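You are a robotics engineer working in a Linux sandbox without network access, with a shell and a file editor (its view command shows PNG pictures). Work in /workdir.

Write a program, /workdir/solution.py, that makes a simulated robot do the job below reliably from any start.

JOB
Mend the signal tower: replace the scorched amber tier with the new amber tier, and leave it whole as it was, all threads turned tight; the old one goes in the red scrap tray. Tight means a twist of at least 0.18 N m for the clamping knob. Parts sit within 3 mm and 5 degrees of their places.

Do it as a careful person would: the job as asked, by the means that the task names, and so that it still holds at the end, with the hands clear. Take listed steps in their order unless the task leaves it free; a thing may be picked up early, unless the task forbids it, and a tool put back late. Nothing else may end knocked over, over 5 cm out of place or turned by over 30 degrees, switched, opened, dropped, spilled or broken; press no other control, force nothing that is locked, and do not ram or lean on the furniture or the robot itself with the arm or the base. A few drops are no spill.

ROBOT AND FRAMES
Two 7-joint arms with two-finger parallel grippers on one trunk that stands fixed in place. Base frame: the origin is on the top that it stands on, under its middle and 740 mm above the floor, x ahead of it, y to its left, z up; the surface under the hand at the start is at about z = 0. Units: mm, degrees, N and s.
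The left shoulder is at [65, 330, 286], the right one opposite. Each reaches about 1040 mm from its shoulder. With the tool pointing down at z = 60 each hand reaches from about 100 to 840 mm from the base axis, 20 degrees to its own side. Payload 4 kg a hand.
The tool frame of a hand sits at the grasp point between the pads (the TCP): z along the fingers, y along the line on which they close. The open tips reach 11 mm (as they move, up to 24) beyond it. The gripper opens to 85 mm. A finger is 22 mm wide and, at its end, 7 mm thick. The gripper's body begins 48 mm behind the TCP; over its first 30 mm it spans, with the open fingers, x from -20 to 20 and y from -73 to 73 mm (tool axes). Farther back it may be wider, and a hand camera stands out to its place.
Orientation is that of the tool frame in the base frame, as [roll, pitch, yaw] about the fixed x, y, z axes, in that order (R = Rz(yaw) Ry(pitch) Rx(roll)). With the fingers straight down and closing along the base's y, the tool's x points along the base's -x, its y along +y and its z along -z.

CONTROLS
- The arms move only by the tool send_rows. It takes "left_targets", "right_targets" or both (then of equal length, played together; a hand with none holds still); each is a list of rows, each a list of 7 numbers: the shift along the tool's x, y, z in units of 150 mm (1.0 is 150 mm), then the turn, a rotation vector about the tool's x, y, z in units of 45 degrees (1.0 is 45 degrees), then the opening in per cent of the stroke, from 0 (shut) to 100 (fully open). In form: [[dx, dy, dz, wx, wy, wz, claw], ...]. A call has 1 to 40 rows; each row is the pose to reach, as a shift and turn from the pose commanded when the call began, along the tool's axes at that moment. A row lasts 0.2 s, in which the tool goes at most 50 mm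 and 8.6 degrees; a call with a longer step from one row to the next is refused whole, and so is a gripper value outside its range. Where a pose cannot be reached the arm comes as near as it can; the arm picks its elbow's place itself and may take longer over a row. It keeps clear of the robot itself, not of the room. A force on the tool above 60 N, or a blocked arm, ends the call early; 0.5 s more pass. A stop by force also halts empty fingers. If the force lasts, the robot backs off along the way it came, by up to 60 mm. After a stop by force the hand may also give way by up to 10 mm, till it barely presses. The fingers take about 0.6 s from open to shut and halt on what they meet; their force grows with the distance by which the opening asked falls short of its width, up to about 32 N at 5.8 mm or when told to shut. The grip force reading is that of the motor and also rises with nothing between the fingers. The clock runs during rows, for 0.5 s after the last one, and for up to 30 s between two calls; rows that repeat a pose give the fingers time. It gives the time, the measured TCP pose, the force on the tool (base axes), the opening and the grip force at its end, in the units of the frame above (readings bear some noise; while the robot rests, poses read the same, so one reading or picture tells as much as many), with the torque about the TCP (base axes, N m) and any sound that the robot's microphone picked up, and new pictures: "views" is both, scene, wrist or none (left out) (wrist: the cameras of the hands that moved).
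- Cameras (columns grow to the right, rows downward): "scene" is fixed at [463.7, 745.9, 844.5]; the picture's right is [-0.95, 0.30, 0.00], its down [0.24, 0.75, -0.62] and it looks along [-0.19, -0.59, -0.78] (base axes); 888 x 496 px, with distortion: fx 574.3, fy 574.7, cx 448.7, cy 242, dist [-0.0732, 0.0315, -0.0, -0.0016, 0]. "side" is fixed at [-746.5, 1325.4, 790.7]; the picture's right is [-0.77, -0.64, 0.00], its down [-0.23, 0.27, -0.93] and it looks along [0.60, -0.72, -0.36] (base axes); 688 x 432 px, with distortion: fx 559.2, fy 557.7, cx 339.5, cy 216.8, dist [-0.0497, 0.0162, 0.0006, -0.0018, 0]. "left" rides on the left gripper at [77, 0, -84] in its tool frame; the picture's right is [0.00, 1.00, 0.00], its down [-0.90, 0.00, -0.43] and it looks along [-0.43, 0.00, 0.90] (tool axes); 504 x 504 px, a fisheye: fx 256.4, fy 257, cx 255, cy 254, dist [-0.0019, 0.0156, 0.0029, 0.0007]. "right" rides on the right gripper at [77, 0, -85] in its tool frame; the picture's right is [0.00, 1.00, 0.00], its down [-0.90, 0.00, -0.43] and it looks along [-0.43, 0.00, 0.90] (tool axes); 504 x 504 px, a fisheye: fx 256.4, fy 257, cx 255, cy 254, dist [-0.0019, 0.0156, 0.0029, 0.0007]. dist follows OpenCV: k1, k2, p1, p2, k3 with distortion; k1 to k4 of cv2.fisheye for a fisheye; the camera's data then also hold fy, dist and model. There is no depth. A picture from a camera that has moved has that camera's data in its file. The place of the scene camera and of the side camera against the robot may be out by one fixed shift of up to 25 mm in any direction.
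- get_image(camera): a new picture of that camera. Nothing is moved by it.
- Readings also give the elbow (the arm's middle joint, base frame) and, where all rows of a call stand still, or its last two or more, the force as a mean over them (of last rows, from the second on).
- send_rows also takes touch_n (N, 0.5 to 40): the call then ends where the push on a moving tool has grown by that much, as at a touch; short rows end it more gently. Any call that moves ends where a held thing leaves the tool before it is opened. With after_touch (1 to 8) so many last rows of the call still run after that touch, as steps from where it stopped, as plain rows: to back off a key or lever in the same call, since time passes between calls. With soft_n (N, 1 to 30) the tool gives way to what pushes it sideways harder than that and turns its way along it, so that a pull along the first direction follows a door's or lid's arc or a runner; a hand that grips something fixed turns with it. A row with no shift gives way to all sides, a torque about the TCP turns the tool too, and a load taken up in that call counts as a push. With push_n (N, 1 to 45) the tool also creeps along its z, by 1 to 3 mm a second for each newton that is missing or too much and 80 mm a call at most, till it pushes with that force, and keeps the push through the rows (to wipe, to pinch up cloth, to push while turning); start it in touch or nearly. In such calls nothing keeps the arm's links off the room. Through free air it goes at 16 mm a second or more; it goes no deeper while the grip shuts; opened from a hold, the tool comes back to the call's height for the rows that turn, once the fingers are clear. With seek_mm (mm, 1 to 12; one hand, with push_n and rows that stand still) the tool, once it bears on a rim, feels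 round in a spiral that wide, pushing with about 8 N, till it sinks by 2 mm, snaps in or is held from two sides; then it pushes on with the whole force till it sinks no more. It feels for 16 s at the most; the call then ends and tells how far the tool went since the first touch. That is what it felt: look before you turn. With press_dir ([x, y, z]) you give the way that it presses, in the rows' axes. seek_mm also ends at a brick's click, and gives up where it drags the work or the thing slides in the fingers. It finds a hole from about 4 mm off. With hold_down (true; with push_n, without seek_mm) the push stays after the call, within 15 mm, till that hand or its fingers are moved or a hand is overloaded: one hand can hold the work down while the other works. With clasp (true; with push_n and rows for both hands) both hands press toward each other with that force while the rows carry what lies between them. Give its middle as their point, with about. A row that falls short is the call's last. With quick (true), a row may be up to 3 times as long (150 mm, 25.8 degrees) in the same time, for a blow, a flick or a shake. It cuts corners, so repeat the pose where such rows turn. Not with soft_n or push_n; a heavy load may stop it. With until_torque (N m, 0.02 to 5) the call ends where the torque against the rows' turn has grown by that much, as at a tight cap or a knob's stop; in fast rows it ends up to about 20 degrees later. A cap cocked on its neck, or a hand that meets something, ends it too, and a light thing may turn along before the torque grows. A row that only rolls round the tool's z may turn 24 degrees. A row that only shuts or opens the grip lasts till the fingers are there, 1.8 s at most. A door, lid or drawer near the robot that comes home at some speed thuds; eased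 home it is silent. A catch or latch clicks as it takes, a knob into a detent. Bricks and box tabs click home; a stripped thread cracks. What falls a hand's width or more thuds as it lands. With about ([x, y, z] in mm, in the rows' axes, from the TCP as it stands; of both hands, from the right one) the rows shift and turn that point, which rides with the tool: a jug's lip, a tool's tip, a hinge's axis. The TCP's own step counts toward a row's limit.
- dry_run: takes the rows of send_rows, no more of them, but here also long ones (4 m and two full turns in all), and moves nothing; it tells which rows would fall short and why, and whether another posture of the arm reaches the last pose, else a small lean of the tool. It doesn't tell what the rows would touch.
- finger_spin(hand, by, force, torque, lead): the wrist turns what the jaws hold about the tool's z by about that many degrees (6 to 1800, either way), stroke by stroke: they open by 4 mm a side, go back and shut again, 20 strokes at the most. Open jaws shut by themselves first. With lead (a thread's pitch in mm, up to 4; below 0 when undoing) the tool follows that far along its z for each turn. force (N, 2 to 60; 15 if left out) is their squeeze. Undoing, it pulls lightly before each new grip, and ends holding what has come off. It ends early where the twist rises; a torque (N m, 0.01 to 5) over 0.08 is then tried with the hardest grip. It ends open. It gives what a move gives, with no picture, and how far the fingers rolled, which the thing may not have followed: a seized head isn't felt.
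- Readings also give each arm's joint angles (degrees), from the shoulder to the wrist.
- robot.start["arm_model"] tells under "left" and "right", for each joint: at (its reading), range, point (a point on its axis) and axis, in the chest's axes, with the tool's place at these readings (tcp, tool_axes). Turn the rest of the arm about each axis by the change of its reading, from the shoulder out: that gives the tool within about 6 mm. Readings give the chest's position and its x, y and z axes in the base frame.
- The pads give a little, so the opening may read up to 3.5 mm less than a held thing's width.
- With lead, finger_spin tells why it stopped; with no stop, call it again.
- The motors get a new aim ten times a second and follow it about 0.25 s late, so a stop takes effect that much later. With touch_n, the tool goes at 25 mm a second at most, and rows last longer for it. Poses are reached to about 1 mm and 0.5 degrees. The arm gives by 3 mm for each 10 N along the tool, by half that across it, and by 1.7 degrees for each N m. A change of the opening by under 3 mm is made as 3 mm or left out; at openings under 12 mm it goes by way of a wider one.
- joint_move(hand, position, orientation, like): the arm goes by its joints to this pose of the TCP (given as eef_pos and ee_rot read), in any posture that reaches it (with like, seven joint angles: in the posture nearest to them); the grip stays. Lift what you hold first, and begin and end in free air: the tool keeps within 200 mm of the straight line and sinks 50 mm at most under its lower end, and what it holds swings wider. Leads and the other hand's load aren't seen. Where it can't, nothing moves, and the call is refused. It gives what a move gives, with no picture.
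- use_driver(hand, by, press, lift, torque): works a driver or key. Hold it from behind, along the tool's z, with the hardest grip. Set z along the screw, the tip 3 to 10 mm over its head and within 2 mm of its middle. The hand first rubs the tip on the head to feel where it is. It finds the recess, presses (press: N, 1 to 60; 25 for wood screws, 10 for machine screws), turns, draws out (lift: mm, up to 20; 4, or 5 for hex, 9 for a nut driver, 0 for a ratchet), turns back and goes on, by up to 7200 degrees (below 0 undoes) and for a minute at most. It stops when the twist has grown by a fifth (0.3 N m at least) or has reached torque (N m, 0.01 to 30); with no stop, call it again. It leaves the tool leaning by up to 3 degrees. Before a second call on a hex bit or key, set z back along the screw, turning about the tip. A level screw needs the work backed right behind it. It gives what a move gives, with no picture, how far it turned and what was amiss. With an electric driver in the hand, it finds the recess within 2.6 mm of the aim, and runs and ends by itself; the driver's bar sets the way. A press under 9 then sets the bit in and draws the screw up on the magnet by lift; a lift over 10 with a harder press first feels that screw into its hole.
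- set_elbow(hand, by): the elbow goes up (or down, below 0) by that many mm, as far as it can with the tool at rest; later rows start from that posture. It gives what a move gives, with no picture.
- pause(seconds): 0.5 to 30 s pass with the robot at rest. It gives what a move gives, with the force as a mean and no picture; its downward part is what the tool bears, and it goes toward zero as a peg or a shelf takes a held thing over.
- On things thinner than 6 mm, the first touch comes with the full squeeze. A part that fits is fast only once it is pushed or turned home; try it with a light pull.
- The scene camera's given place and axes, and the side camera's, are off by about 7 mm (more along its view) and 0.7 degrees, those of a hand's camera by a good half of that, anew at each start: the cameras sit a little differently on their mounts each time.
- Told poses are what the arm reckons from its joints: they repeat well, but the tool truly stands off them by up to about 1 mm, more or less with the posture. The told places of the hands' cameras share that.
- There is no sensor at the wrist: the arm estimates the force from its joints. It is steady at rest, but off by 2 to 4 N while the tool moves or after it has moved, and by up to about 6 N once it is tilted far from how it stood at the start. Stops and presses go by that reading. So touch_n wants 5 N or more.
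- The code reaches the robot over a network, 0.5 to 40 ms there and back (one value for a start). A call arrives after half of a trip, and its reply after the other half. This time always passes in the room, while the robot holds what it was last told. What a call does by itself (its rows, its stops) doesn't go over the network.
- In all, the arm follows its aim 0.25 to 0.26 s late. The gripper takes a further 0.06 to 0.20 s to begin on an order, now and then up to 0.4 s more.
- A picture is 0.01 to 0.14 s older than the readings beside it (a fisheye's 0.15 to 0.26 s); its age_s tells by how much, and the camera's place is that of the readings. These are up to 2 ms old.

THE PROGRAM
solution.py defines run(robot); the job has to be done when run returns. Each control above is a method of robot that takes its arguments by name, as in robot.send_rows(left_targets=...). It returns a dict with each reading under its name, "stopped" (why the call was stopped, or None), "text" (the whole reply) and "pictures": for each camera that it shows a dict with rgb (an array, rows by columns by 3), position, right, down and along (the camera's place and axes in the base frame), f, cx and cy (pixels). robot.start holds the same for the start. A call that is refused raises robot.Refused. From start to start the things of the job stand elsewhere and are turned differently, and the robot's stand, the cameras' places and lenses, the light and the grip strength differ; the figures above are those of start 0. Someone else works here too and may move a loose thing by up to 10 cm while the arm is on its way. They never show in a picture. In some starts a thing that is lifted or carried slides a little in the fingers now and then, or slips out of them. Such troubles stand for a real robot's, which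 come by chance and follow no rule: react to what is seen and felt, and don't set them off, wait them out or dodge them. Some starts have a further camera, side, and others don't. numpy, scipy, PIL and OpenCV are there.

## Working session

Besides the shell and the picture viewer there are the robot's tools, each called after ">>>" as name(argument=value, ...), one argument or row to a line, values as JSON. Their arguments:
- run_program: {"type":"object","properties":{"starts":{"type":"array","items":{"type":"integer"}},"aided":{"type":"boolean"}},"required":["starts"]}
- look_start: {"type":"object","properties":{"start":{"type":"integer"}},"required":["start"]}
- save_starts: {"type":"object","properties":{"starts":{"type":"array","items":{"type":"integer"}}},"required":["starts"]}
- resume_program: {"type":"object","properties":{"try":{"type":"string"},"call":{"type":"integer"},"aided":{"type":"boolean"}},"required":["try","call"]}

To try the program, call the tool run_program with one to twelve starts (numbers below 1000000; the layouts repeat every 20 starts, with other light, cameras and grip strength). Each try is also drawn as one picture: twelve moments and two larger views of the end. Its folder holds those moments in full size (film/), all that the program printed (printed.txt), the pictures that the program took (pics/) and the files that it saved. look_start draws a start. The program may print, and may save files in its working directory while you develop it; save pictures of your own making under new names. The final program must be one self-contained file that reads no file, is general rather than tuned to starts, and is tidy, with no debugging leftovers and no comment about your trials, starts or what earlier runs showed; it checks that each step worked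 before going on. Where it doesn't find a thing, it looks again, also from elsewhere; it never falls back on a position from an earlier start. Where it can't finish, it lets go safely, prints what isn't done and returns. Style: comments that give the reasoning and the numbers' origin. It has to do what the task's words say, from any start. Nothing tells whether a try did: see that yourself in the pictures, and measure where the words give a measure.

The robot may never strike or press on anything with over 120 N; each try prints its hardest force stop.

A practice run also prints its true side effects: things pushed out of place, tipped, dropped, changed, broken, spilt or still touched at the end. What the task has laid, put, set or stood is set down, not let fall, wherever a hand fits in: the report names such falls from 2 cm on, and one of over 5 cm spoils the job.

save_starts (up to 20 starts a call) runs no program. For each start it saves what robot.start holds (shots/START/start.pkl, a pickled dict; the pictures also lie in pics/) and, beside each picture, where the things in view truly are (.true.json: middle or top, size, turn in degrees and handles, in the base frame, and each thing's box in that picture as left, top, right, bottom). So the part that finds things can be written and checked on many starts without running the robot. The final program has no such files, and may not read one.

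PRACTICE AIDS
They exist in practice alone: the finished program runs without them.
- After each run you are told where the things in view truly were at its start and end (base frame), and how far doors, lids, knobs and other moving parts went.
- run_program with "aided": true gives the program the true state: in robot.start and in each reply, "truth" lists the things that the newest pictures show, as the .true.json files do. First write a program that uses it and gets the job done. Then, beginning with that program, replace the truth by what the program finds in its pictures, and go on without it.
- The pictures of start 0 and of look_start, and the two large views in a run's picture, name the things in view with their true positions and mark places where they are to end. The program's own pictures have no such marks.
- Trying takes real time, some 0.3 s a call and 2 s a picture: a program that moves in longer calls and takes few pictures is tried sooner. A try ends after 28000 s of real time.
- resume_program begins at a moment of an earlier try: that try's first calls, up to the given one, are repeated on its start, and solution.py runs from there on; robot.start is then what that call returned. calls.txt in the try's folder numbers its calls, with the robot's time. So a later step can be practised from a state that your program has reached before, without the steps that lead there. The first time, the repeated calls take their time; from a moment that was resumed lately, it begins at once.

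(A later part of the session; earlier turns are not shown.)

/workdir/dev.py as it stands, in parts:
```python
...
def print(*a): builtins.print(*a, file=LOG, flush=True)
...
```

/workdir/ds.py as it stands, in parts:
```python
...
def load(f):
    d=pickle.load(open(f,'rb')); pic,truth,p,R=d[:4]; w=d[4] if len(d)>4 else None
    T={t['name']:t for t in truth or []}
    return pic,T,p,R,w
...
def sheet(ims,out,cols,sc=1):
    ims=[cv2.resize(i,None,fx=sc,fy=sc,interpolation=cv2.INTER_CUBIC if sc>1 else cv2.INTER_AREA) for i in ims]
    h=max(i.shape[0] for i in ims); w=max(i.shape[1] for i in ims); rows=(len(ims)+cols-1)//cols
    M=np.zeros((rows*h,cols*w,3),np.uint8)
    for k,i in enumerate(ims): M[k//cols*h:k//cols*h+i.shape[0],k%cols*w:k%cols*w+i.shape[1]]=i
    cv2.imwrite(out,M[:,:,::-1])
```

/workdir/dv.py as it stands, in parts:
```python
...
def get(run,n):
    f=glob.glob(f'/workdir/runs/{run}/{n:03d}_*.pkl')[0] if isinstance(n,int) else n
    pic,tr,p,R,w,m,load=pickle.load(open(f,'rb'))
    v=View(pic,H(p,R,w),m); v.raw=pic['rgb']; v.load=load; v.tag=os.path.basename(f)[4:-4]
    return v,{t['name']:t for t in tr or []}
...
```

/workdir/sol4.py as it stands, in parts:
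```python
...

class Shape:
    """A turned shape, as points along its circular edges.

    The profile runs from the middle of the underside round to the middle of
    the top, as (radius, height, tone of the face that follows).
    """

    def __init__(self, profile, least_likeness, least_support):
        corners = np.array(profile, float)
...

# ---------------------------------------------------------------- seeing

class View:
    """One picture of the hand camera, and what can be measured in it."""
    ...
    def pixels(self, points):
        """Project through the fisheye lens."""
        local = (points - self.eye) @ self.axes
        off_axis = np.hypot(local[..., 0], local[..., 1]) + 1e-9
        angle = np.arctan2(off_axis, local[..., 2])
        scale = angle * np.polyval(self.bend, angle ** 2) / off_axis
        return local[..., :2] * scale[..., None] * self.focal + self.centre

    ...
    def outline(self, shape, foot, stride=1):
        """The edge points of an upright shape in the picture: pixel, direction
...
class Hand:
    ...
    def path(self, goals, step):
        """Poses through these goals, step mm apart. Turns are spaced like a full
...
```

```bash
cd /workdir; for d in runs/036_start*; do echo "== $d"; ls $d | wc -l; cat $d/log.txt 2>/dev/null | cut -c1-170 | tail -14; tail -4 $d/printed.txt | cut -c1-200; done
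```

```text
== runs/036_start50000
61
new amber tier 0 pick (np.float64(-100.0), np.float64(-25.0)) put (np.float64(-150.0), np.float64(65.0), np.float64(32.9)) spot [370.  10.   0.] axis [-0.9 -0.5  0. ] ([3
new amber tier 1 pick (np.float64(-151.0), np.float64(-25.0)) put (np.float64(-150.0), np.float64(65.0), np.float64(21.5)) spot [370.  10.   0.] axis [ 0. -0. -1.] ([378.
new amber tier 2 pick (np.float64(-90.0), np.float64(-25.0)) put (np.float64(-150.0), np.float64(65.0), np.float64(31.6)) spot [370.  10.   0.] axis [ 0.9  0.5 -0. ] ([37
new amber tier 3 pick (np.float64(-150.0), np.float64(-25.0)) put (np.float64(-150.0), np.float64(65.0), np.float64(22.7)) spot [370.  10.   0.] axis [0. 0. 1.] ([378.0, 
clamping knob 0 pick (np.float64(-250.0), np.float64(-25.0)) put (np.float64(-180.0), np.float64(65.0), np.float64(28.6)) spot [425. 100.   0.] axis [-1.  0. -0.] ([442.0
clamping knob OutOfReach('the arm fell short') [416.3 137.2 237.2]
buzzer 0 pick (np.float64(-180.0), np.float64(-25.0)) put (np.float64(-200.0), np.float64(65.0), np.float64(30.7)) spot [270.   0.   0.] axis [-0.9  0.3 -0. ] ([288.0, -2
buzzer 1 pick (np.float64(-199.0), np.float64(-25.0)) put (np.float64(-200.0), np.float64(65.0), np.float64(18.8)) spot [270.   0.   0.] axis [ 0.  0. -1.] ([279.0, -2.0,
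buzzer 2 pick (np.float64(-130.0), np.float64(-25.0)) put (np.float64(-200.0), np.float64(65.0), np.float64(32.7)) spot [270.   0.   0.] axis [ 0.9 -0.3 -0. ] ([283.0, -7
buzzer 3 pick (np.float64(-200.0), np.float64(-25.0)) put (np.float64(-200.0), np.float64(65.0), np.float64(18.6)) spot [270.   0.   0.] axis [0. 0. 1.] ([279.0, -2.0, 8.
== runs/036_start50003
82
new amber tier 0 pick (np.float64(-120.0), np.float64(-25.0)) put (np.float64(-90.0), np.float64(65.0), np.float64(31.6)) spot [400. 135.   0.] axis [ 0. -1. -0.] ([394.0
new amber tier 1 pick (np.float64(-270.0), np.float64(0.0)) put (np.float64(-110.0), np.float64(0.0), np.float64(37.2)) spot [400. 135.   0.] axis [0.3 0.9 0. ] ([397.0, 
new amber tier 2 pick (np.float64(-110.0), np.float64(0.0)) put (np.float64(-110.0), np.float64(0.0), np.float64(37.4)) spot [400. 135.   0.] axis [ 0.3  0.9 -0. ] ([403.
new amber tier 3 pick (np.float64(-110.0), np.float64(0.0)) put (np.float64(-110.0), np.float64(0.0), np.float64(36.3)) spot [400. 135.   0.] axis [0.3 0.9 0. ] ([394.0, 
clamping knob 0 pick (np.float64(-90.0), np.float64(-25.0)) put (np.float64(-90.0), np.float64(65.0), np.float64(20.6)) spot [490. 345.   0.] axis [ 0. -1.  0.] ([483.0, 
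clamping knob 1 pick (np.float64(-90.0), np.float64(-25.0)) put (np.float64(-90.0), np.float64(65.0), np.float64(20.3)) spot [490. 345.   0.] axis [-0. -0. -1.] ([493.0, 
clamping knob 2 pick (np.float64(-90.0), np.float64(-25.0)) put (np.float64(-90.0), np.float64(65.0), np.float64(22.3)) spot [490. 345.   0.] axis [ 0.  1. -0.] ([490.0, 
clamping knob 3 pick (np.float64(-90.0), np.float64(-25.0)) put (np.float64(-90.0), np.float64(65.0), np.float64(19.8)) spot [490. 345.   0.] axis [0. 0. 1.] ([490.0, 359
buzzer 0 pick (np.float64(-90.0), np.float64(-25.0)) put (np.float64(-270.0), np.float64(65.0), np.float64(32.3)) spot [480. 190.   0.] axis [-0.  1. -0.] ([476.0, 174.0,
buzzer 1 pick (np.float64(-270.0), np.float64(-25.0)) put (np.float64(-270.0), np.float64(65.0), np.float64(18.3)) spot [480. 190.   0.] axis [ 0. -0. -1.] ([480.0, 181.0
buzzer 2 pick (np.float64(-100.0), np.float64(-25.0)) put (np.float64(-270.0), np.float64(65.0), np.float64(30.5)) spot [480. 190.   0.] axis [-0. -1.  0.] ([475.0, 174.0
buzzer 3 pick (np.float64(-90.0), np.float64(0.0)) put (np.float64(-90.0), np.float64(0.0), np.float64(35.5)) spot [480. 190.   0.] axis [-0. -1.  0.] ([481.0, 188.0, 27.
== runs/036_start50006
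18
new amber tier 0 pick (np.float64(-90.0), np.float64(-25.0)) put (np.float64(-150.0), np.float64(65.0), np.float64(33.4)) spot [355. -40.   0.] axis [-0.9 -0.5  0. ] ([36
new amber tier 1 pick (np.float64(-150.0), np.float64(-25.0)) put (np.float64(-150.0), np.float64(65.0), np.float64(22.0)) spot [355. -40.   0.] axis [ 0.  0. -1.] None
new amber tier TypeError("'NoneType' object is not subscriptable") [355.3 -39.6 225.4]
clamping knob TypeError("'NoneType' object is not subscriptable") [313.   45.7  89.5]
buzzer TypeError("'NoneType' object is not subscriptable") [415.1  47.5  84.9]
== runs/036_start50009
19
new amber tier 0 pick (np.float64(-120.0), np.float64(-25.0)) put (np.float64(-140.0), np.float64(65.0), np.float64(32.6)) spot [350. -15.   0.] axis [-0.8 -0.6  0. ] ([3
new amber tier 1 pick (np.float64(-140.0), np.float64(-25.0)) put (np.float64(-140.0), np.float64(65.0), np.float64(21.8)) spot [350. -15.   0.] axis [-0.  0. -1.] None
new amber tier TypeError("'NoneType' object is not subscriptable") [350.2 -15.2 224.8]
clamping knob TypeError("'NoneType' object is not subscriptable") [287.5  58.   88.5]
buzzer TypeError("'NoneType' object is not subscriptable") [425.5  64.3  85.1]
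== runs/036_start50012
44
new amber tier Trouble('it has moved') [277.4 351.2  87. ]
clamping knob 0 pick (np.float64(-120.0), np.float64(-25.0)) put (np.float64(-100.0), np.float64(65.0), np.float64(20.0)) spot [445. 255.   0.] axis [-0.2 -1.   0. ] ([44
clamping knob 1 pick (np.float64(-100.0), np.float64(-25.0)) put (np.float64(-100.0), np.float64(65.0), np.float64(20.2)) spot [445. 255.   0.] axis [-0. -0. -1.] ([447.0
clamping knob 2 pick (np.float64(-110.0), np.float64(-25.0)) put (np.float64(-100.0), np.float64(65.0), np.float64(20.7)) spot [445. 255.   0.] axis [ 0.2  1.  -0. ] ([44
clamping knob 3 pick (np.float64(-100.0), np.float64(-25.0)) put (np.float64(-100.0), np.float64(65.0), np.float64(21.0)) spot [445. 255.   0.] axis [-0. -0.  1.] ([447.0
buzzer 0 pick (np.float64(-140.0), np.float64(-25.0)) put (np.float64(-100.0), np.float64(65.0), np.float64(31.7)) spot [420. 180.   0.] axis [-0.2 -1.  -0. ] ([423.0, 19
buzzer 1 pick (np.float64(-100.0), np.float64(-25.0)) put (np.float64(-100.0), np.float64(65.0), np.float64(18.7)) spot [420. 180.   0.] axis [-0. -0. -1.] None
buzzer TypeError("'NoneType' object is not subscriptable") [420.4 179.1 224.7]
== runs/036_start50016
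30
new amber tier 0 pick (np.float64(-260.0), np.float64(-25.0)) put (np.float64(-370.0), np.float64(65.0), np.float64(31.9)) spot [265.  -5.   0.] axis [ 1.  -0.2  0. ] ([2
new amber tier 1 pick (np.float64(-100.0), np.float64(0.0)) put (np.float64(-90.0), np.float64(0.0), np.float64(37.3)) spot [265.  -5.   0.] axis [ 1. -0.  0.] ([265.0, -
new amber tier 2 pick (np.float64(-180.0), np.float64(-25.0)) put (np.float64(-320.0), np.float64(65.0), np.float64(27.7)) spot [265.  -5.   0.] axis [-0. -0.  1.] ([262.
new amber tier OutOfReach('the arm fell short') [262.7  -4.5 224.6]
clamping knob TypeError("'NoneType' object is not subscriptable") [427.8  99.4  88.5]
buzzer TypeError("'NoneType' object is not subscriptable") [365.5  36.3  84.4]
== runs/036_start50018
49
new amber tier OutOfReach('the arm fell short') [227.3 344.8  56.5]
clamping knob 0 pick (np.float64(-220.0), np.float64(-25.0)) put (np.float64(-260.0), np.float64(65.0), np.float64(20.2)) spot [470. 150.   0.] axis [-0.2  1.  -0. ] ([47
clamping knob 1 pick (np.float64(-79.0), np.float64(0.0)) put (np.float64(-80.0), np.float64(0.0), np.float64(28.5)) spot [470. 150.   0.] axis [-0.2  1.   0. ] ([471.0, 
clamping knob 2 pick (np.float64(-80.0), np.float64(-25.0)) put (np.float64(-260.0), np.float64(65.0), np.float64(41.2)) spot [470. 150.   0.] axis [-0. -0.  1.] ([477.0,
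clamping knob 3 pick (np.float64(-70.0), np.float64(-25.0)) put (np.float64(-240.0), np.float64(65.0), np.float64(73.5)) spot [470. 150.   0.] axis [-0.5  0.9 -0. ] ([526
buzzer 0 pick (np.float64(-90.0), np.float64(-25.0)) put (np.float64(-270.0), np.float64(65.0), np.float64(53.4)) spot [420. 170.   0.] axis [-0.  1.  0.] ([436.0, 156.0,
buzzer 1 pick (np.float64(-89.0), np.float64(0.0)) put (np.float64(-90.0), np.float64(0.0), np.float64(37.4)) spot [420. 170.   0.] axis [0. 1. 0.] ([426.0, 172.0, 28.0],
buzzer Trouble('stopped in row 6 (left hand): the arm was blocked (hand on something outside); the commanded pose is now the measured one') [421.3 168.  102.4]
== runs/036_start50019
57
new amber tier 0 pick (np.float64(-120.0), np.float64(-25.0)) put (np.float64(-120.0), np.float64(65.0), np.float64(31.1)) spot [355. -25.   0.] axis [-0.5 -0.9  0. ] ([3
new amber tier 1 pick (np.float64(-120.0), np.float64(-25.0)) put (np.float64(-120.0), np.float64(65.0), np.float64(22.8)) spot [355. -25.   0.] axis [-0. -0. -1.] ([359.
new amber tier 2 pick (np.float64(-60.0), np.float64(-25.0)) put (np.float64(-120.0), np.float64(65.0), np.float64(31.2)) spot [355. -25.   0.] axis [ 0.5  0.9 -0. ] ([36
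new amber tier 3 pick (np.float64(-120.0), np.float64(-25.0)) put (np.float64(-120.0), np.float64(65.0), np.float64(22.3)) spot [355. -25.   0.] axis [-0.  0.  1.] ([360.
clamping knob OutOfReach('the arm fell short') [255.6 -10.3 187.1]
buzzer 0 pick (np.float64(-110.0), np.float64(-25.0)) put (np.float64(-170.0), np.float64(65.0), np.float64(31.4)) spot [440.  50.   0.] axis [-1.  -0.2 -0. ] ([458.0, 52
buzzer 1 pick (np.float64(-170.0), np.float64(-25.0)) put (np.float64(-170.0), np.float64(65.0), np.float64(19.9)) spot [440.  50.   0.] axis [-0. -0. -1.] ([450.0, 52.0,
buzzer 2 pick (np.float64(-100.0), np.float64(-25.0)) put (np.float64(-170.0), np.float64(65.0), np.float64(32.5)) spot [440.  50.   0.] axis [1.  0.2 0. ] ([459.0, 45.0,
buzzer 3 pick (np.float64(-171.0), np.float64(-25.0)) put (np.float64(-170.0), np.float64(65.0), np.float64(18.9)) spot [440.  50.   0.] axis [ 0. -0.  1.] ([451.0, 52.0,
```

```bash
cd /workdir; ls runs/036_start50000 | tr '\n' ' '; echo; cat ds.py | head -60; cat dv.py | head -40; cat dev.py; cat inj.py
```

```text
001_reach.pkl 002_reach.pkl 003_over.pkl 004_near.pkl 005_near.pkl 006_far.pkl 007_reach.pkl 008_reach.pkl 009_over.pkl 010_near.pkl 011_near.pkl 012_far.pkl 013_reach.pkl 014_reach.pkl 015_over.pkl 016_near.pkl 017_near.pkl 018_far.pkl 019_reach.pkl 020_reach.pkl 021_over.pkl 022_near.pkl 023_near.pkl 024_far.pkl 025_reach.pkl 026_reach.pkl 027_over.pkl 028_near.pkl 029_near.pkl 030_far.pkl 031_reach.pkl 032_reach.pkl 033_over.pkl 034_near.pkl 035_near.pkl 036_far.pkl 037_reach.pkl 038_reach.pkl 039_over.pkl 040_near.pkl 041_near.pkl 042_far.pkl 043_reach.pkl 044_reach.pkl 045_over.pkl 046_near.pkl 047_near.pkl 048_far.pkl 049_reach.pkl 050_reach.pkl 051_over.pkl 052_near.pkl 053_near.pkl 054_far.pkl calls.txt film film.png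 log.txt pics printed.txt solution.py 
import pickle,glob,os,numpy as np,cv2
def load(f):
    d=pickle.load(open(f,'rb')); pic,truth,p,R=d[:4]; w=d[4] if len(d)>4 else None
    T={t['name']:t for t in truth or []}
    return pic,T,p,R,w
def files(run,pat='*'): return sorted(glob.glob(f'/workdir/runs/{run}/[0-9]*_{pat}.pkl'))
RUNS=[os.path.basename(d) for d in sorted(glob.glob('/workdir/runs/00[678]*')) if glob.glob(d+'/01_survey.pkl')]
def sheet(ims,out,cols,sc=1):
    ims=[cv2.resize(i,None,fx=sc,fy=sc,interpolation=cv2.INTER_CUBIC if sc>1 else cv2.INTER_AREA) for i in ims]
    h=max(i.shape[0] for i in ims); w=max(i.shape[1] for i in ims); rows=(len(ims)+cols-1)//cols
    M=np.zeros((rows*h,cols*w,3),np.uint8)
    for k,i in enumerate(ims): M[k//cols*h:k//cols*h+i.shape[0],k%cols*w:k%cols*w+i.shape[1]]=i
    cv2.imwrite(out,M[:,:,::-1])
from sol import *
from ds import sheet
import pickle,glob,os
np.set_printoptions(precision=2,suppress=True,linewidth=170)
class H:
    def __init__(s,p,R,w): s.place,s.axes,s.width=p,R,w; s.load=None
class Rb: start={}
def tfoot(t): return np.array([*t['centre'][:2],t['centre'][2]-t['size'][2]/2])
def get(run,n):
    f=glob.glob(f'/workdir/runs/{run}/{n:03d}_*.pkl')[0] if isinstance(n,int) else n
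    pic,tr,p,R,w,m,load=pickle.load(open(f,'rb'))
    v=View(pic,H(p,R,w),m); v.raw=pic['rgb']; v.load=load; v.tag=os.path.basename(f)[4:-4]
    return v,{t['name']:t for t in tr or []}
def draw(v,shape,foot,size=470,gamma=0.8):
    px,ac,rise,seen=v.outline(shape,foot); c=px.mean(0).astype(int); half=int(np.abs(px-c).max()+12); sc=size/(2*half)
    M=np.array([[sc,0,-(c[0]-half)*sc],[0,sc,-(c[1]-half)*sc]],float)
    im=cv2.warpAffine((255*(v.raw/255)**gamma).astype(np.uint8),M,(size,size),flags=cv2.INTER_CUBIC)
    for p in px[seen]: cv2.circle(im,tuple(np.rint(M@[*p,1]).astype(int).tolist()),1,(0,255,0),-1)
    _,fd,_,w=v.edges(shape,foot,2)
    for p in fd[w>0.3]: cv2.circle(im,tuple(np.rint(M@[*p,1]).astype(int).tolist()),1,(255,0,255),-1)
    return im
J=Job(Rb()); PN={'clamping knob':J.knob,'buzzer':J.buzzer,'red tier':J.red,'amber tier':J.new,'scorched amber tier':J.old}


# ======================= dev hooks =======================
import pickle, builtins, time, traceback
LOG = open('log.txt', 'w')
def print(*a): builtins.print(*a, file=LOG, flush=True)
np.set_printoptions(precision=1, suppress=True, linewidth=200)
TR = {}; ST = dict(n=0, job=None)
TN = {'new amber tier': 'amber tier'}
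def tf(part):
    t = TR.get(TN.get(part.name, part.name))
    if not t: return None, None
    return np.array([*t['centre'][:2], t['centre'][2] - t['size'][2] / 2]), t['tilt']
def cmp(part, foot):
    f, tilt = tf(part)
    if f is None: return f'{foot}'
    return f'{foot} err {None if foot is None else foot - f}' + (f' TILT {tilt}' if tilt > 1 else '') + (f' true {f}' if foot is None else '')
def wrap(cls, name, after=None, before=None):
    old = getattr(cls, name)
    def new(self, *a, **k):
        if before: before(self, *a, **k)
        r = old(self, *a, **k)
        if after: after(self, r, *a, **k)
        return r
    setattr(cls, name, new)
def now(j): return f"[{j.hand.reply['time']:.0f}s #{ST['n']}]"
def _look(j, v):
    ST['n'] += 1; r = ST['img']
    for t in r.get('truth') or []: TR[t['name']] = t
    import inspect
    tag = [f.function for f in inspect.stack()[2:8] if f.function not in ('look_from', 'in_hand', 'new', 'bring')][0]
    pickle.dump((r['pictures']['left'], r.get('truth'), j.hand.place, j.hand.axes, j.hand.width, j.mount, j.hand.load and j.hand.load.name), open(f"{ST['n']:03d}_{tag}.pkl", 'wb'))
wrap(Job, 'look', _look)
wrap(Job, 'find_tower', lambda j, r: print(now(j), 'tower', j.rod, len(r)))
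wrap(Job, 'calibrate', lambda j, r, v, p, f: print('   cal', p.name[:6], cmp(p, f), 'mount', np.round(j.mount, 2).tolist(), 'rod', j.rod[:2]))
def _survey(j, r):
    print(now(j), 'survey tray', j.tray.middle, j.tray.angle, 'new', cmp(j.new, j.new.foot))
    cv2.imwrite('map.png', cv2.resize(np.clip(255 - 3 * j.heights(None) - 40 * (j.heights(None) > 0), 0, 255).astype(np.uint8)[::-1, ::-1], None, fx=2, fy=2, interpolation=0))
wrap(Job, 'survey', _survey)
wrap(Job, 'find', lambda j, r, p: print(now(j), 'found', p.name, cmp(p, p.foot)))
wrap(Job, 'plan_grip', lambda j, r, p, f, *a: print('   plan', p.name[:6], f, r))
wrap(Job, 'in_hand', lambda j, r, *a: print('   hand', now(j), cmp(j.hand.load, r[0]), 'rel', r[0] - j.hand.place, f'tilt {r[1]:.1f} lean {j.hand.lean:.0f}', 'w', j.hand.width))
wrap(Job, 'take', lambda j, r, p: print(now(j), 'took', p.name, j.hand.width, j.hand.reply['left_joint angles']))
wrap(Job, 'take_stock', lambda j, r, v: print('   stock', j.tray.middle[:2], [(p.name[:6], cmp(p, p.foot)) for p in j.loose() if tf(p)[0] is not None and apart(tf(p)[0], p.foot) > 3]))
wrap(Hand, 'spin', lambda h, r, **k: print('   spin', h.reply['time'], h.place, h.width, h.reply.get('fingers rolled'), r, h.yaw))
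def _go(h, r, place, *a, **k):
    if r or 'push_n' in k: print('   go', k, 'to', place, 'at', h.place, 'F', h.reply['left_contact_force'], 'T', h.reply['left_torque'], (h.reply['stopped'] or '')[:50])
wrap(Hand, 'go', _go)
def _note(h, reply):
    if h.load and reply[h.side + '_gripper_width'] < 2 * h.load.shape.radius - 10: print('   LOST', h.load.name, 'from', h.place, 'at', reply['left_eef_pos'], reply['left_gripper_width'], reply['left_contact_force'], reply['text'][-300:].replace('\n', ' '))
wrap(Hand, 'note', before=_note)
class Proxy:
    def __init__(s, robot): s._r = robot
    def __getattr__(s, k): return getattr(s._r, k)
    def get_image(s, **k):
        ST['img'] = s._r.get_image(**k); return ST['img']
_run = run
def run(robot):
    for t in robot.start.get('truth') or []: TR[t['name']] = t
    t0 = time.process_time()
    try: _run(Proxy(robot))
    except Exception: print(traceback.format_exc()); builtins.print('CRASH')
    print('cpu', time.process_time() - t0)
    L = open('log.txt').read().split('\n')
    builtins.print('\n'.join(l[:150] for l in L if l and not l.startswith((' ', '[', 'cpu')))[-600:])

# ======================= fault injection (dev only) =======================
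import os, re
def drop(j):
    print('INJECT drop', j.hand.load.name, j.hand.place)
    j.robot.send_rows(left_targets=[[0] * 6 + [min(100, 100 * (j.hand.width + 8) / 85)]] * 4)
    j.hand.grip(0)
PLANS = {
 30002: {('drop', 'knob', 0): 'lift', ('spot', 'new', 0): (-6, 91)},
 30010: {('drop', 'red', 0): 'lift', ('drop', 'old', 0): 'lift', ('drop', 'knob', 1): 'end'},
 30011: {('drop', 'knob', 0): 'top', ('spot', 'new', 0): (-75, -30)},
 30006: {('spot', 'new', 0): (80, 10)},
}
PLAN = {}
CNT = {}
def key(j, p): return [k for k in ('knob', 'buzzer', 'red', 'old', 'new') if getattr(j, k) is p][0]
_take = Job.take
def take(j, p):
    k = key(j, p); n = CNT[k] = CNT.get(k, -1) + 1
    t = PLAN.get(('tilt', k, n), 0); ST['drop'] = PLAN.get(('drop', k, n)); ST['job'] = j
    ST['aim'] = PLAN.get(('aim', k, 0), 0)
    p.lean += t
    try: _take(j, p)
    finally: p.lean -= t
    if t: print('INJECT tilt', k, t); j.hand.go(j.hand.place, lean=p.lean)
    if ('spot', k, n) in PLAN:
        print('INJECT spot'); j.set_down(j.rod + [*PLAN['spot', k, n], 0]); raise Trouble('injected')
    if ST['drop'] == 'top': ST['drop'] = None; drop(j)
Job.take = take
_rise = Hand.rise
def rise(h, z=CARRY):
    if h.load and ST.get('drop') == 'lift':
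        ST['drop'] = None; h.go(h.place + 18 * UP); drop(ST['job'])
    _rise(h, z)
Hand.rise = rise
_travel = Hand.travel
def travel(h, place, yaw, lean):
    if h.load and ST.get('drop') == 'mid':
        ST['drop'] = None; h.go((h.place + place) / 2); drop(ST['job'])
    _travel(h, place, yaw, lean)
    if h.load and ST.get('drop') == 'end':
        ST['drop'] = None; drop(ST['job'])
Hand.travel = travel
_bring = Job.bring
def bring(j, aim, within, view=None):
    if within < 1 and ST.get('aim'):
        print('INJECT aim', ST['aim']); aim = aim + [ST['aim'], 0, 0]; ST['aim'] = 0; PLAN.pop(('aim', key(j, j.hand.load), 0))
    _bring(j, aim, within, view)
Job.bring = bring
_run2 = run
def run(robot):
    PLAN.update(PLANS.get(int(re.findall(r'start(\d+)', os.getcwd())[0]), {}))
    _run2(robot)
```

```bash
cd /workdir; cat > v/g1.py <<'E'
import sys; sys.path.insert(0,'/workdir')
from dv import *
import dv
def crop(v,c,size=240,gamma=0.7,r=42):
    px=v.pixels(np.array(c,float)); half=int(256*r/np.linalg.norm(c-v.eye)); sc=size/(2*half)
    M=np.array([[sc,0,-(px[0]-half)*sc],[0,sc,-(px[1]-half)*sc]],float)
    return cv2.warpAffine((255*(v.raw/255)**gamma).astype(np.uint8),M,(size,size),flags=cv2.INTER_CUBIC)
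ims=[]
for run,ns in (('036_start50000',[3,4,8,9,10,14,21,22]),('036_start50003',[25,26,27,28,33,34,38,40]),('036_start50000',[33,34,38,39,40,44,51,52])):
    for n in ns:
        v,T=get(run,n); nm=v.load['name']; t=T.get({'new amber tier':'amber tier'}.get(nm,nm))
        if not t: ims.append(np.zeros((240,240,3),np.uint8)); continue
        im=crop(v,np.array(t['centre']),r=42 if 'knob' not in nm else 28); cv2.putText(im,f"{n} {v.tag} t{t['tilt']} a{v.load['axis'][2]:.0f}",(3,14),0,0.45,(0,255,0),1); ims.append(im)
sheet(ims,'v/g1.png',8)
E
python3 v/g1.py
```

```text
(no output)
```

View /workdir/v/g1.png

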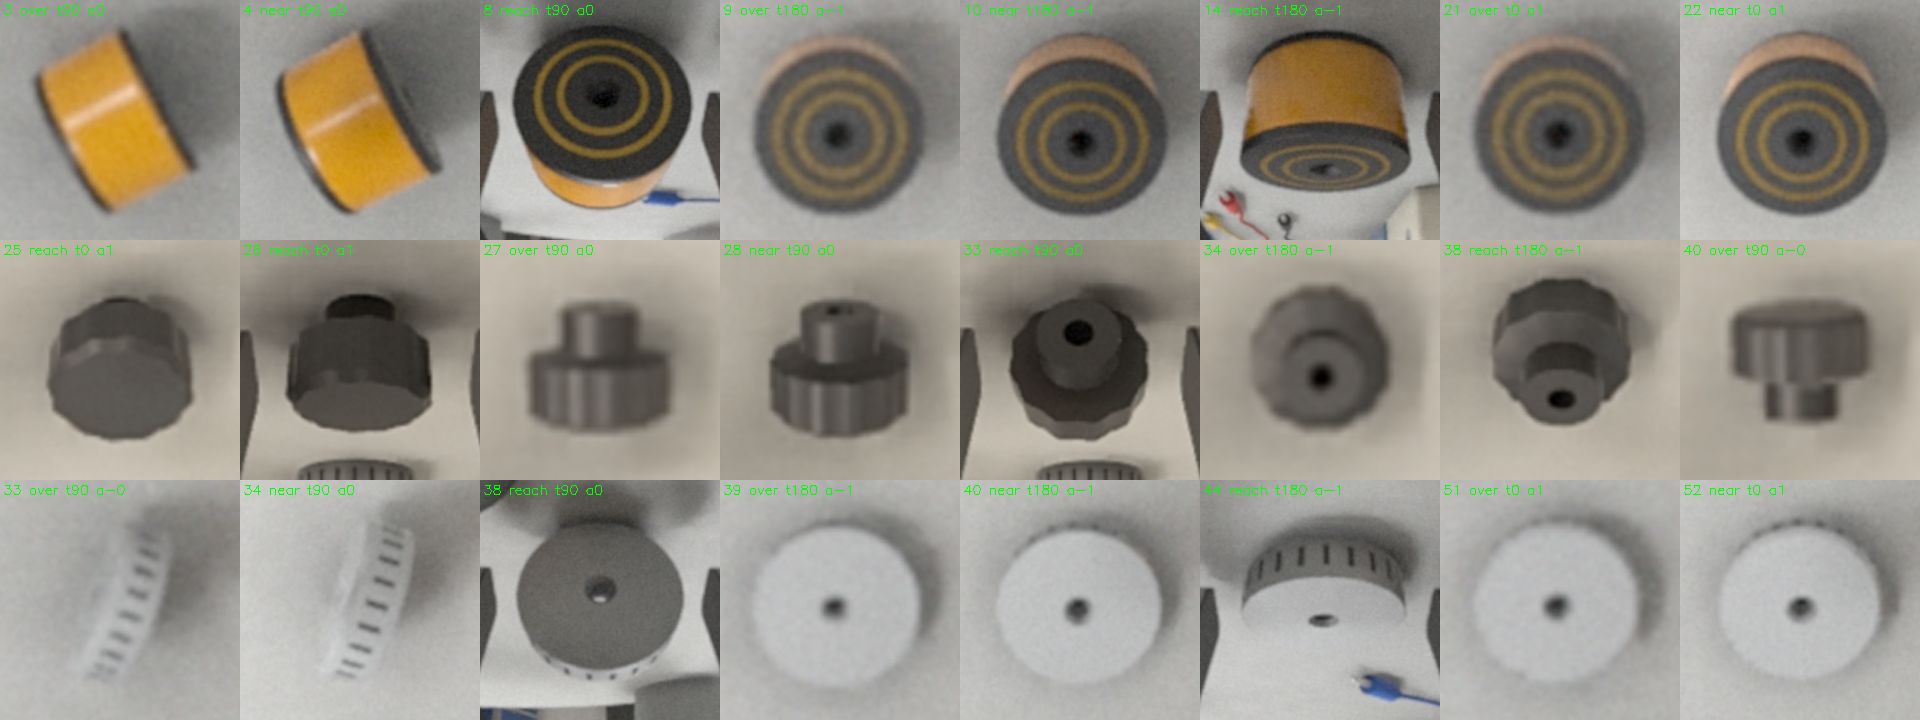

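```bash
cd /workdir; cat runs/036_start50018/log.txt | sed 's/np.float64//g'; cat runs/036_start50019/log.txt | sed 's/np.float64//g'; cat runs/036_start50016/log.txt | sed 's/np.float64//g'; ls runs/036_start50018/film; head -c 600 runs/036_start50018/calls.txt; cat runs/036_start50018/printed.txt | tail -5 | cut -c1-400
```

```text
new amber tier OutOfReach('the arm fell short') [227.3 344.8  56.5]
clamping knob 0 pick ((-220.0), (-25.0)) put ((-260.0), (65.0), (20.2)) spot [470. 150.   0.] axis [-0.2  1.  -0. ] ([473.0, 135.0, 16.0], -169.0, 90)
clamping knob 1 pick ((-79.0), (0.0)) put ((-80.0), (0.0), (28.5)) spot [470. 150.   0.] axis [-0.2  1.   0. ] ([471.0, 145.0, 16.0], -170.0, 90)
clamping knob 2 pick ((-80.0), (-25.0)) put ((-260.0), (65.0), (41.2)) spot [470. 150.   0.] axis [-0. -0.  1.] ([477.0, 139.0, 13.0], -35.0, 0)
clamping knob 3 pick ((-70.0), (-25.0)) put ((-240.0), (65.0), (73.5)) spot [470. 150.   0.] axis [-0.5  0.9 -0. ] ([526.0, 56.0, 13.0], -104.0, 180)
buzzer 0 pick ((-90.0), (-25.0)) put ((-270.0), (65.0), (53.4)) spot [420. 170.   0.] axis [-0.  1.  0.] ([436.0, 156.0, 28.0], -179.0, 90)
buzzer 1 pick ((-89.0), (0.0)) put ((-90.0), (0.0), (37.4)) spot [420. 170.   0.] axis [0. 1. 0.] ([426.0, 172.0, 28.0], 180.0, 90)
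buzzer Trouble('stopped in row 6 (left hand): the arm was blocked (hand on something outside); the commanded pose is now the measured one') [421.3 168.  102.4]
new amber tier 0 pick ((-120.0), (-25.0)) put ((-120.0), (65.0), (31.1)) spot [355. -25.   0.] axis [-0.5 -0.9  0. ] ([357.0, -15.0, 28.0], 150.0, 90)
new amber tier 1 pick ((-120.0), (-25.0)) put ((-120.0), (65.0), (22.8)) spot [355. -25.   0.] axis [-0. -0. -1.] ([359.0, -18.0, 18.0], -150.0, 180)
new amber tier 2 pick ((-60.0), (-25.0)) put ((-120.0), (65.0), (31.2)) spot [355. -25.   0.] axis [ 0.5  0.9 -0. ] ([362.0, -19.0, 28.0], 150.0, 90)
new amber tier 3 pick ((-120.0), (-25.0)) put ((-120.0), (65.0), (22.3)) spot [355. -25.   0.] axis [-0.  0.  1.] ([360.0, -17.0, 18.0], 157.0, 0)
clamping knob OutOfReach('the arm fell short') [255.6 -10.3 187.1]
buzzer 0 pick ((-110.0), (-25.0)) put ((-170.0), (65.0), (31.4)) spot [440.  50.   0.] axis [-1.  -0.2 -0. ] ([458.0, 52.0, 28.0], -80.0, 90)
buzzer 1 pick ((-170.0), (-25.0)) put ((-170.0), (65.0), (19.9)) spot [440.  50.   0.] axis [-0. -0. -1.] ([450.0, 52.0, 8.0], -4.0, 180)
buzzer 2 pick ((-100.0), (-25.0)) put ((-170.0), (65.0), (32.5)) spot [440.  50.   0.] axis [1.  0.2 0. ] ([459.0, 45.0, 28.0], -81.0, 90)
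buzzer 3 pick ((-171.0), (-25.0)) put ((-170.0), (65.0), (18.9)) spot [440.  50.   0.] axis [ 0. -0.  1.] ([451.0, 52.0, 8.0], -66.0, 0)
new amber tier 0 pick ((-260.0), (-25.0)) put ((-370.0), (65.0), (31.9)) spot [265.  -5.   0.] axis [ 1.  -0.2  0. ] ([256.0, -4.0, 28.0], -100.0, 90)
new amber tier 1 pick ((-100.0), (0.0)) put ((-90.0), (0.0), (37.3)) spot [265.  -5.   0.] axis [ 1. -0.  0.] ([265.0, -22.0, 28.0], -90.0, 90)
new amber tier 2 pick ((-180.0), (-25.0)) put ((-320.0), (65.0), (27.7)) spot [265.  -5.   0.] axis [-0. -0.  1.] ([262.0, -7.0, 18.0], 113.0, 0)
new amber tier OutOfReach('the arm fell short') [262.7  -4.5 224.6]
clamping knob TypeError("'NoneType' object is not subscriptable") [427.8  99.4  88.5]
buzzer TypeError("'NoneType' object is not subscriptable") [365.5  36.3  84.4]
00_0s.png
01_20s.png
02_41s.png
03_115s.png
04_269s.png
05_316s.png
06_373s.png
07_438s.png
08_513s.png
09_571s.png
10_671s.png
11_771s.png
1 2.9 s send_rows
2 5.2 s send_rows
3 8.1 s joint_move
4 8.1 s dry_run
5 8.8 s send_rows
6 9.8 s pause
7 9.9 s get_image
8 12.6 s dry_run
9 14.1 s send_rows
10 15.1 s pause
11 15.1 s get_image
12 19.6 s send_rows
13 20.7 s pause
14 20.7 s get_image
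15 24.0 s send_rows
16 25.0 s pause
17 25.0 s get_image
18 26.8 s send_rows
19 27.8 s pause
20 27.8 s get_image
21 30.9 s send_rows
22 31.9 s pause
23 31.9 s get_image
24 34.7 s send_rows
25 35.7 s pause
26 35.7 s get_image
27 41.2 s send_rows
28 42.2 s pause
29 42.2 s get_image
30 46.0 s send_rows
31 46.7 s send_rows
32 48.9 s send_rows
33 49.9 s p
```

View /workdir/runs/036_start50018/film.png

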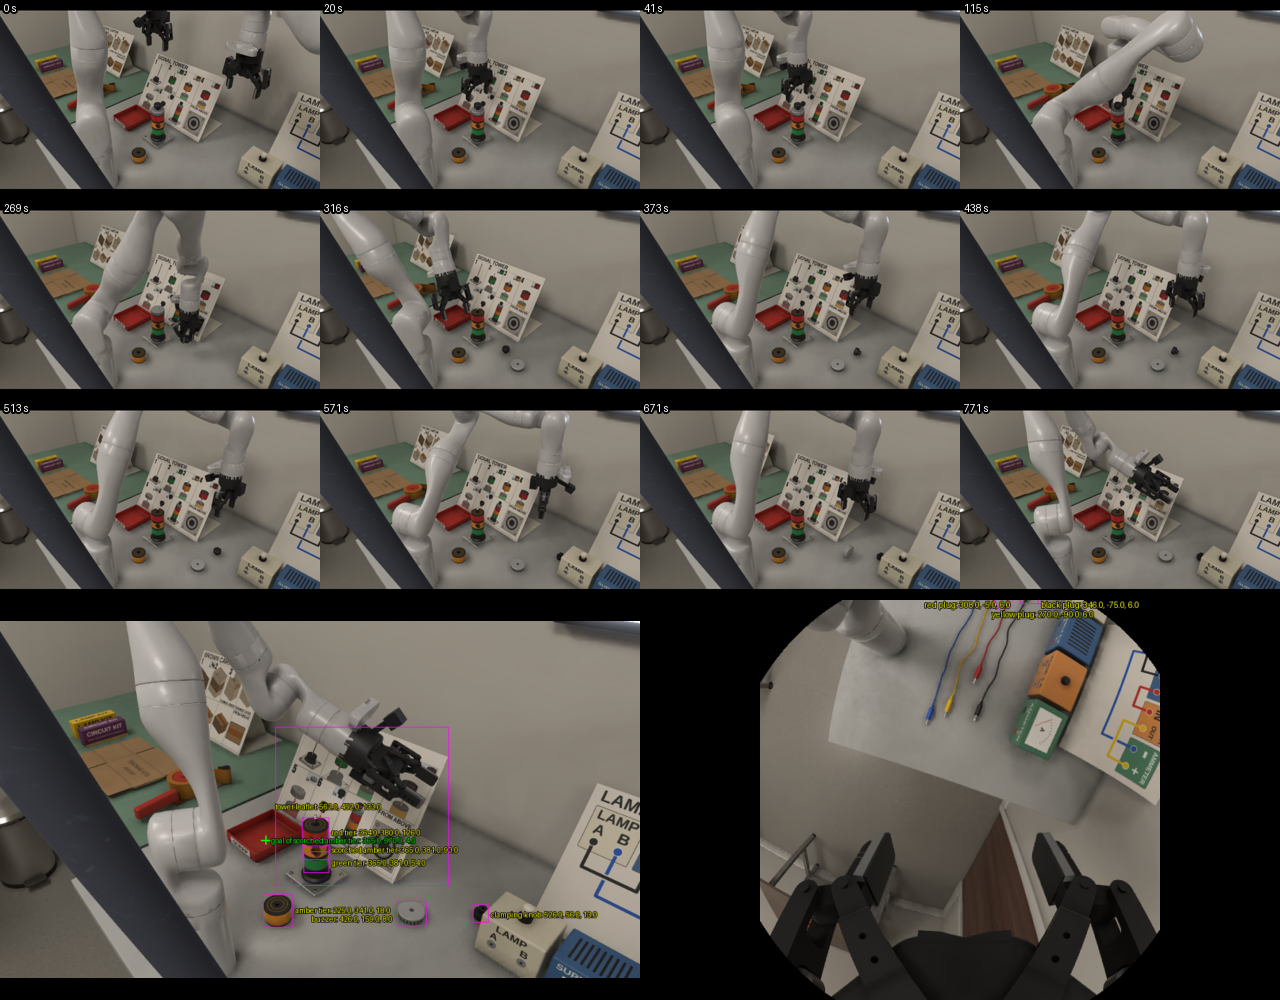

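```bash
cd /workdir; python3 - <<'E'
s=open('sol4.py').read()
print(s[s.index('class Shape'):s.index('# ---------------------------------------------------------------- seeing')])
E
cat > v/d4.py <<'E'
import sys; sys.path.insert(0,'/workdir')
from sol4 import *
from ds import sheet
import pickle,glob,os
np.set_printoptions(precision=2,suppress=True,linewidth=170)
class H:
    def __init__(s,p,R,w): s.place,s.axes,s.width=p,R,w; s.load=None
class Rb: start={}
def get(f):
    pic,tr,p,R,w,m,load=pickle.load(open(f,'rb'))
    v=View(pic,H(p,R,w),m); v.raw=pic['rgb']; v.load=load; v.tag=os.path.basename(f)[4:-4]
    return v,{t['name']:t for t in tr or []}
def draw(v,shape,foot,size=300,gamma=0.7):
    px,ac,rise,seen=v.outline(shape,foot); c=px.mean(0).astype(int); half=int(np.abs(px-c).max()+8); sc=size/(2*half)
    M=np.array([[sc,0,-(c[0]-half)*sc],[0,sc,-(c[1]-half)*sc]],float)
    im=cv2.warpAffine((255*(v.raw/255)**gamma).astype(np.uint8),M,(size,size),flags=cv2.INTER_CUBIC)
    for p in px[seen]: cv2.circle(im,tuple(np.rint(M@[*p,1]).astype(int).tolist()),1,(0,255,0),-1)
    return im
TN={'new amber tier':'amber tier'}
E
cat > v/g2.py <<'E'
from d4 import *
from collections import Counter
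C=Counter()
for f in sorted(glob.glob('/workdir/runs/036*/0*.pkl')):
    d=pickle.load(open(f,'rb')); T={t['name']:t for t in d[1] or []}; t=T.get(TN.get(d[6]['name'],d[6]['name']))
    C[d[6]['name'], t and t['tilt'], os.path.basename(f)[4:-4]]+=1
for k in sorted(C,key=str): print(k,C[k])
E
cd v; python3 g2.py
```

```text
class Shape:
    """A turned shape, as points along its circular edges.

    The profile runs from the middle of the underside round to the middle of
    the top, as (radius, height, tone of the face that follows).
    """

    def __init__(self, profile, least_likeness, least_support):
        corners = np.array(profile, float)
        self.radius, self.height = corners[:, :2].max(0)
        self.least_width = min(2 * self.radius, self.height)
        self.least_likeness, self.least_support = least_likeness, least_support
        self.middle = corners[corners[:, 0] > self.radius - 0.5, 1].mean() * UP     # of its widest band
        self.axes, self.tilt, self.heading = np.eye(3), 0, 0
        slopes = unit(np.diff(corners[:, :2], axis=0))
        points, tangents, normals, tones = [], [], [], []
        for i in range(1, len(corners) - 1):
            radius, height = corners[i, :2]
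            for out in ring(max(12, int(48 * radius / self.radius))):
                points.append(radius * out + height * UP)
                tangents.append(np.cross(UP, out))
                normals.append([out * rise - UP * run for run, rise in slopes[i - 1:i + 1]])
                tones.append(corners[i - 1:i + 1, 2])
        self.points, self.tangents, self.normals, self.tones = map(
            np.array, (points, tangents, normals, tones))

    def tipped(self, rotvec):
        """The same shape, turned about its foot."""
        shape, rotation = copy.copy(self), turn(rotvec)
        shape.points, shape.tangents, shape.normals, shape.middle, shape.axes = (
            vectors @ rotation.T for vectors in (self.points, self.tangents, self.normals, self.middle, self.axes))
        return shape

    def fallen(self, tilt, heading):
        """The same shape at rest on its side (tilt 90, its top toward the heading)
        or on its head (180). Its foot is then the point of the table under its middle."""
        shape = self.tipped(tilt * turn(heading * UP)[:, 1])
        foot = at(shape.middle, shape.points[:, 2].min())
        shape.points, shape.middle = shape.points - foot, shape.middle - foot
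        shape.height, shape.tilt, shape.heading = shape.points[:, 2].max(), tilt, heading
        return shape


# A tier has a coloured wall between two black bands and a black top with two
# gold contact rings. The buzzer is grey, with a bevel and a dark bore. Of the
# black knob only the head shows from above. The two limits are what a match
# has to score; fewer edges show on the plain grey and the plain black part.
TIER = Shape([(0, 0, DARK), (27.8, 0.6, DARK), (27.8, 4, MID), (27.8, 31.6, DARK),
              (27.85, 35.7, DARK), (21.15, 35.7, BRIGHT), (19, 35.7, DARK),
              (14.1, 35.7, BRIGHT), (12, 35.7, DARK), (0, 35.7, DARK)], 0.6, 0.5)
BUZZER = Shape([(0, 0, MID), (28, 0, MID), (28, 13, MID), (26.2, 15.8, MID),
                (5.25, 15.8, DARK), (0, 12, DARK)], 0.4, 0.38)
KNOB = Shape([(0, 11.3, DARK), (16, 11.3, DARK), (16, 22, DARK), (14.2, 25, DARK),
              (0, 25, DARK)], 0.45, 0.3)


class Part:
    """A loose part of the tower.

    seat is the height of its foot on the tower, and hold the height of the TCP
    over its foot in the grip: as low as the fingertips, which reach 20 to 24 mm
    beyond the TCP, can go without meeting what it stands on. At the tower the
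    hand has to lean by lean, give or take leeway.
    """

    def __init__(self, name, shape, colour, seat, hold, lean=0.0, leeway=45.0):
        self.name, self.shape, self.colour = name, shape, colour
        self.seat, self.hold, self.lean, self.leeway = seat, hold, lean, leeway
        self.upright = shape    # while shape follows how it lies
        self.foot = None        # where it was last seen or put
        self.unsure = False     # whether it may have toppled since



('buzzer', 0, 'far') 2
('buzzer', 0, 'near') 4
('buzzer', 0, 'over') 2
('buzzer', 0, 'reach') 13
('buzzer', 180, 'far') 3
('buzzer', 180, 'near') 6
('buzzer', 180, 'over') 3
('buzzer', 180, 'reach') 6
('buzzer', 90, 'far') 10
('buzzer', 90, 'near') 20
('buzzer', 90, 'over') 10
('buzzer', 90, 'reach') 18
('buzzer', None, 'over') 1
('buzzer', None, 'reach') 3
('clamping knob', 0, 'far') 3
('clamping knob', 0, 'near') 6
('clamping knob', 0, 'over') 3
('clamping knob', 0, 'reach') 12
('clamping knob', 180, 'far') 3
('clamping knob', 180, 'near') 6
('clamping knob', 180, 'over') 3
('clamping knob', 180, 'reach') 4
('clamping knob', 90, 'far') 7
('clamping knob', 90, 'near') 14
('clamping knob', 90, 'over') 7
('clamping knob', 90, 'reach') 18
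('clamping knob', None, 'reach') 3
('new amber tier', 0, 'far') 3
('new amber tier', 0, 'near') 6
('new amber tier', 0, 'over') 3
('new amber tier', 0, 'reach') 18
('new amber tier', 180, 'far') 2
('new amber tier', 180, 'near') 4
('new amber tier', 180, 'over') 2
('new amber tier', 180, 'reach') 4
('new amber tier', 90, 'far') 12
('new amber tier', 90, 'near') 24
('new amber tier', 90, 'over') 12
('new amber tier', 90, 'reach') 22
('new amber tier', None, 'over') 2
```

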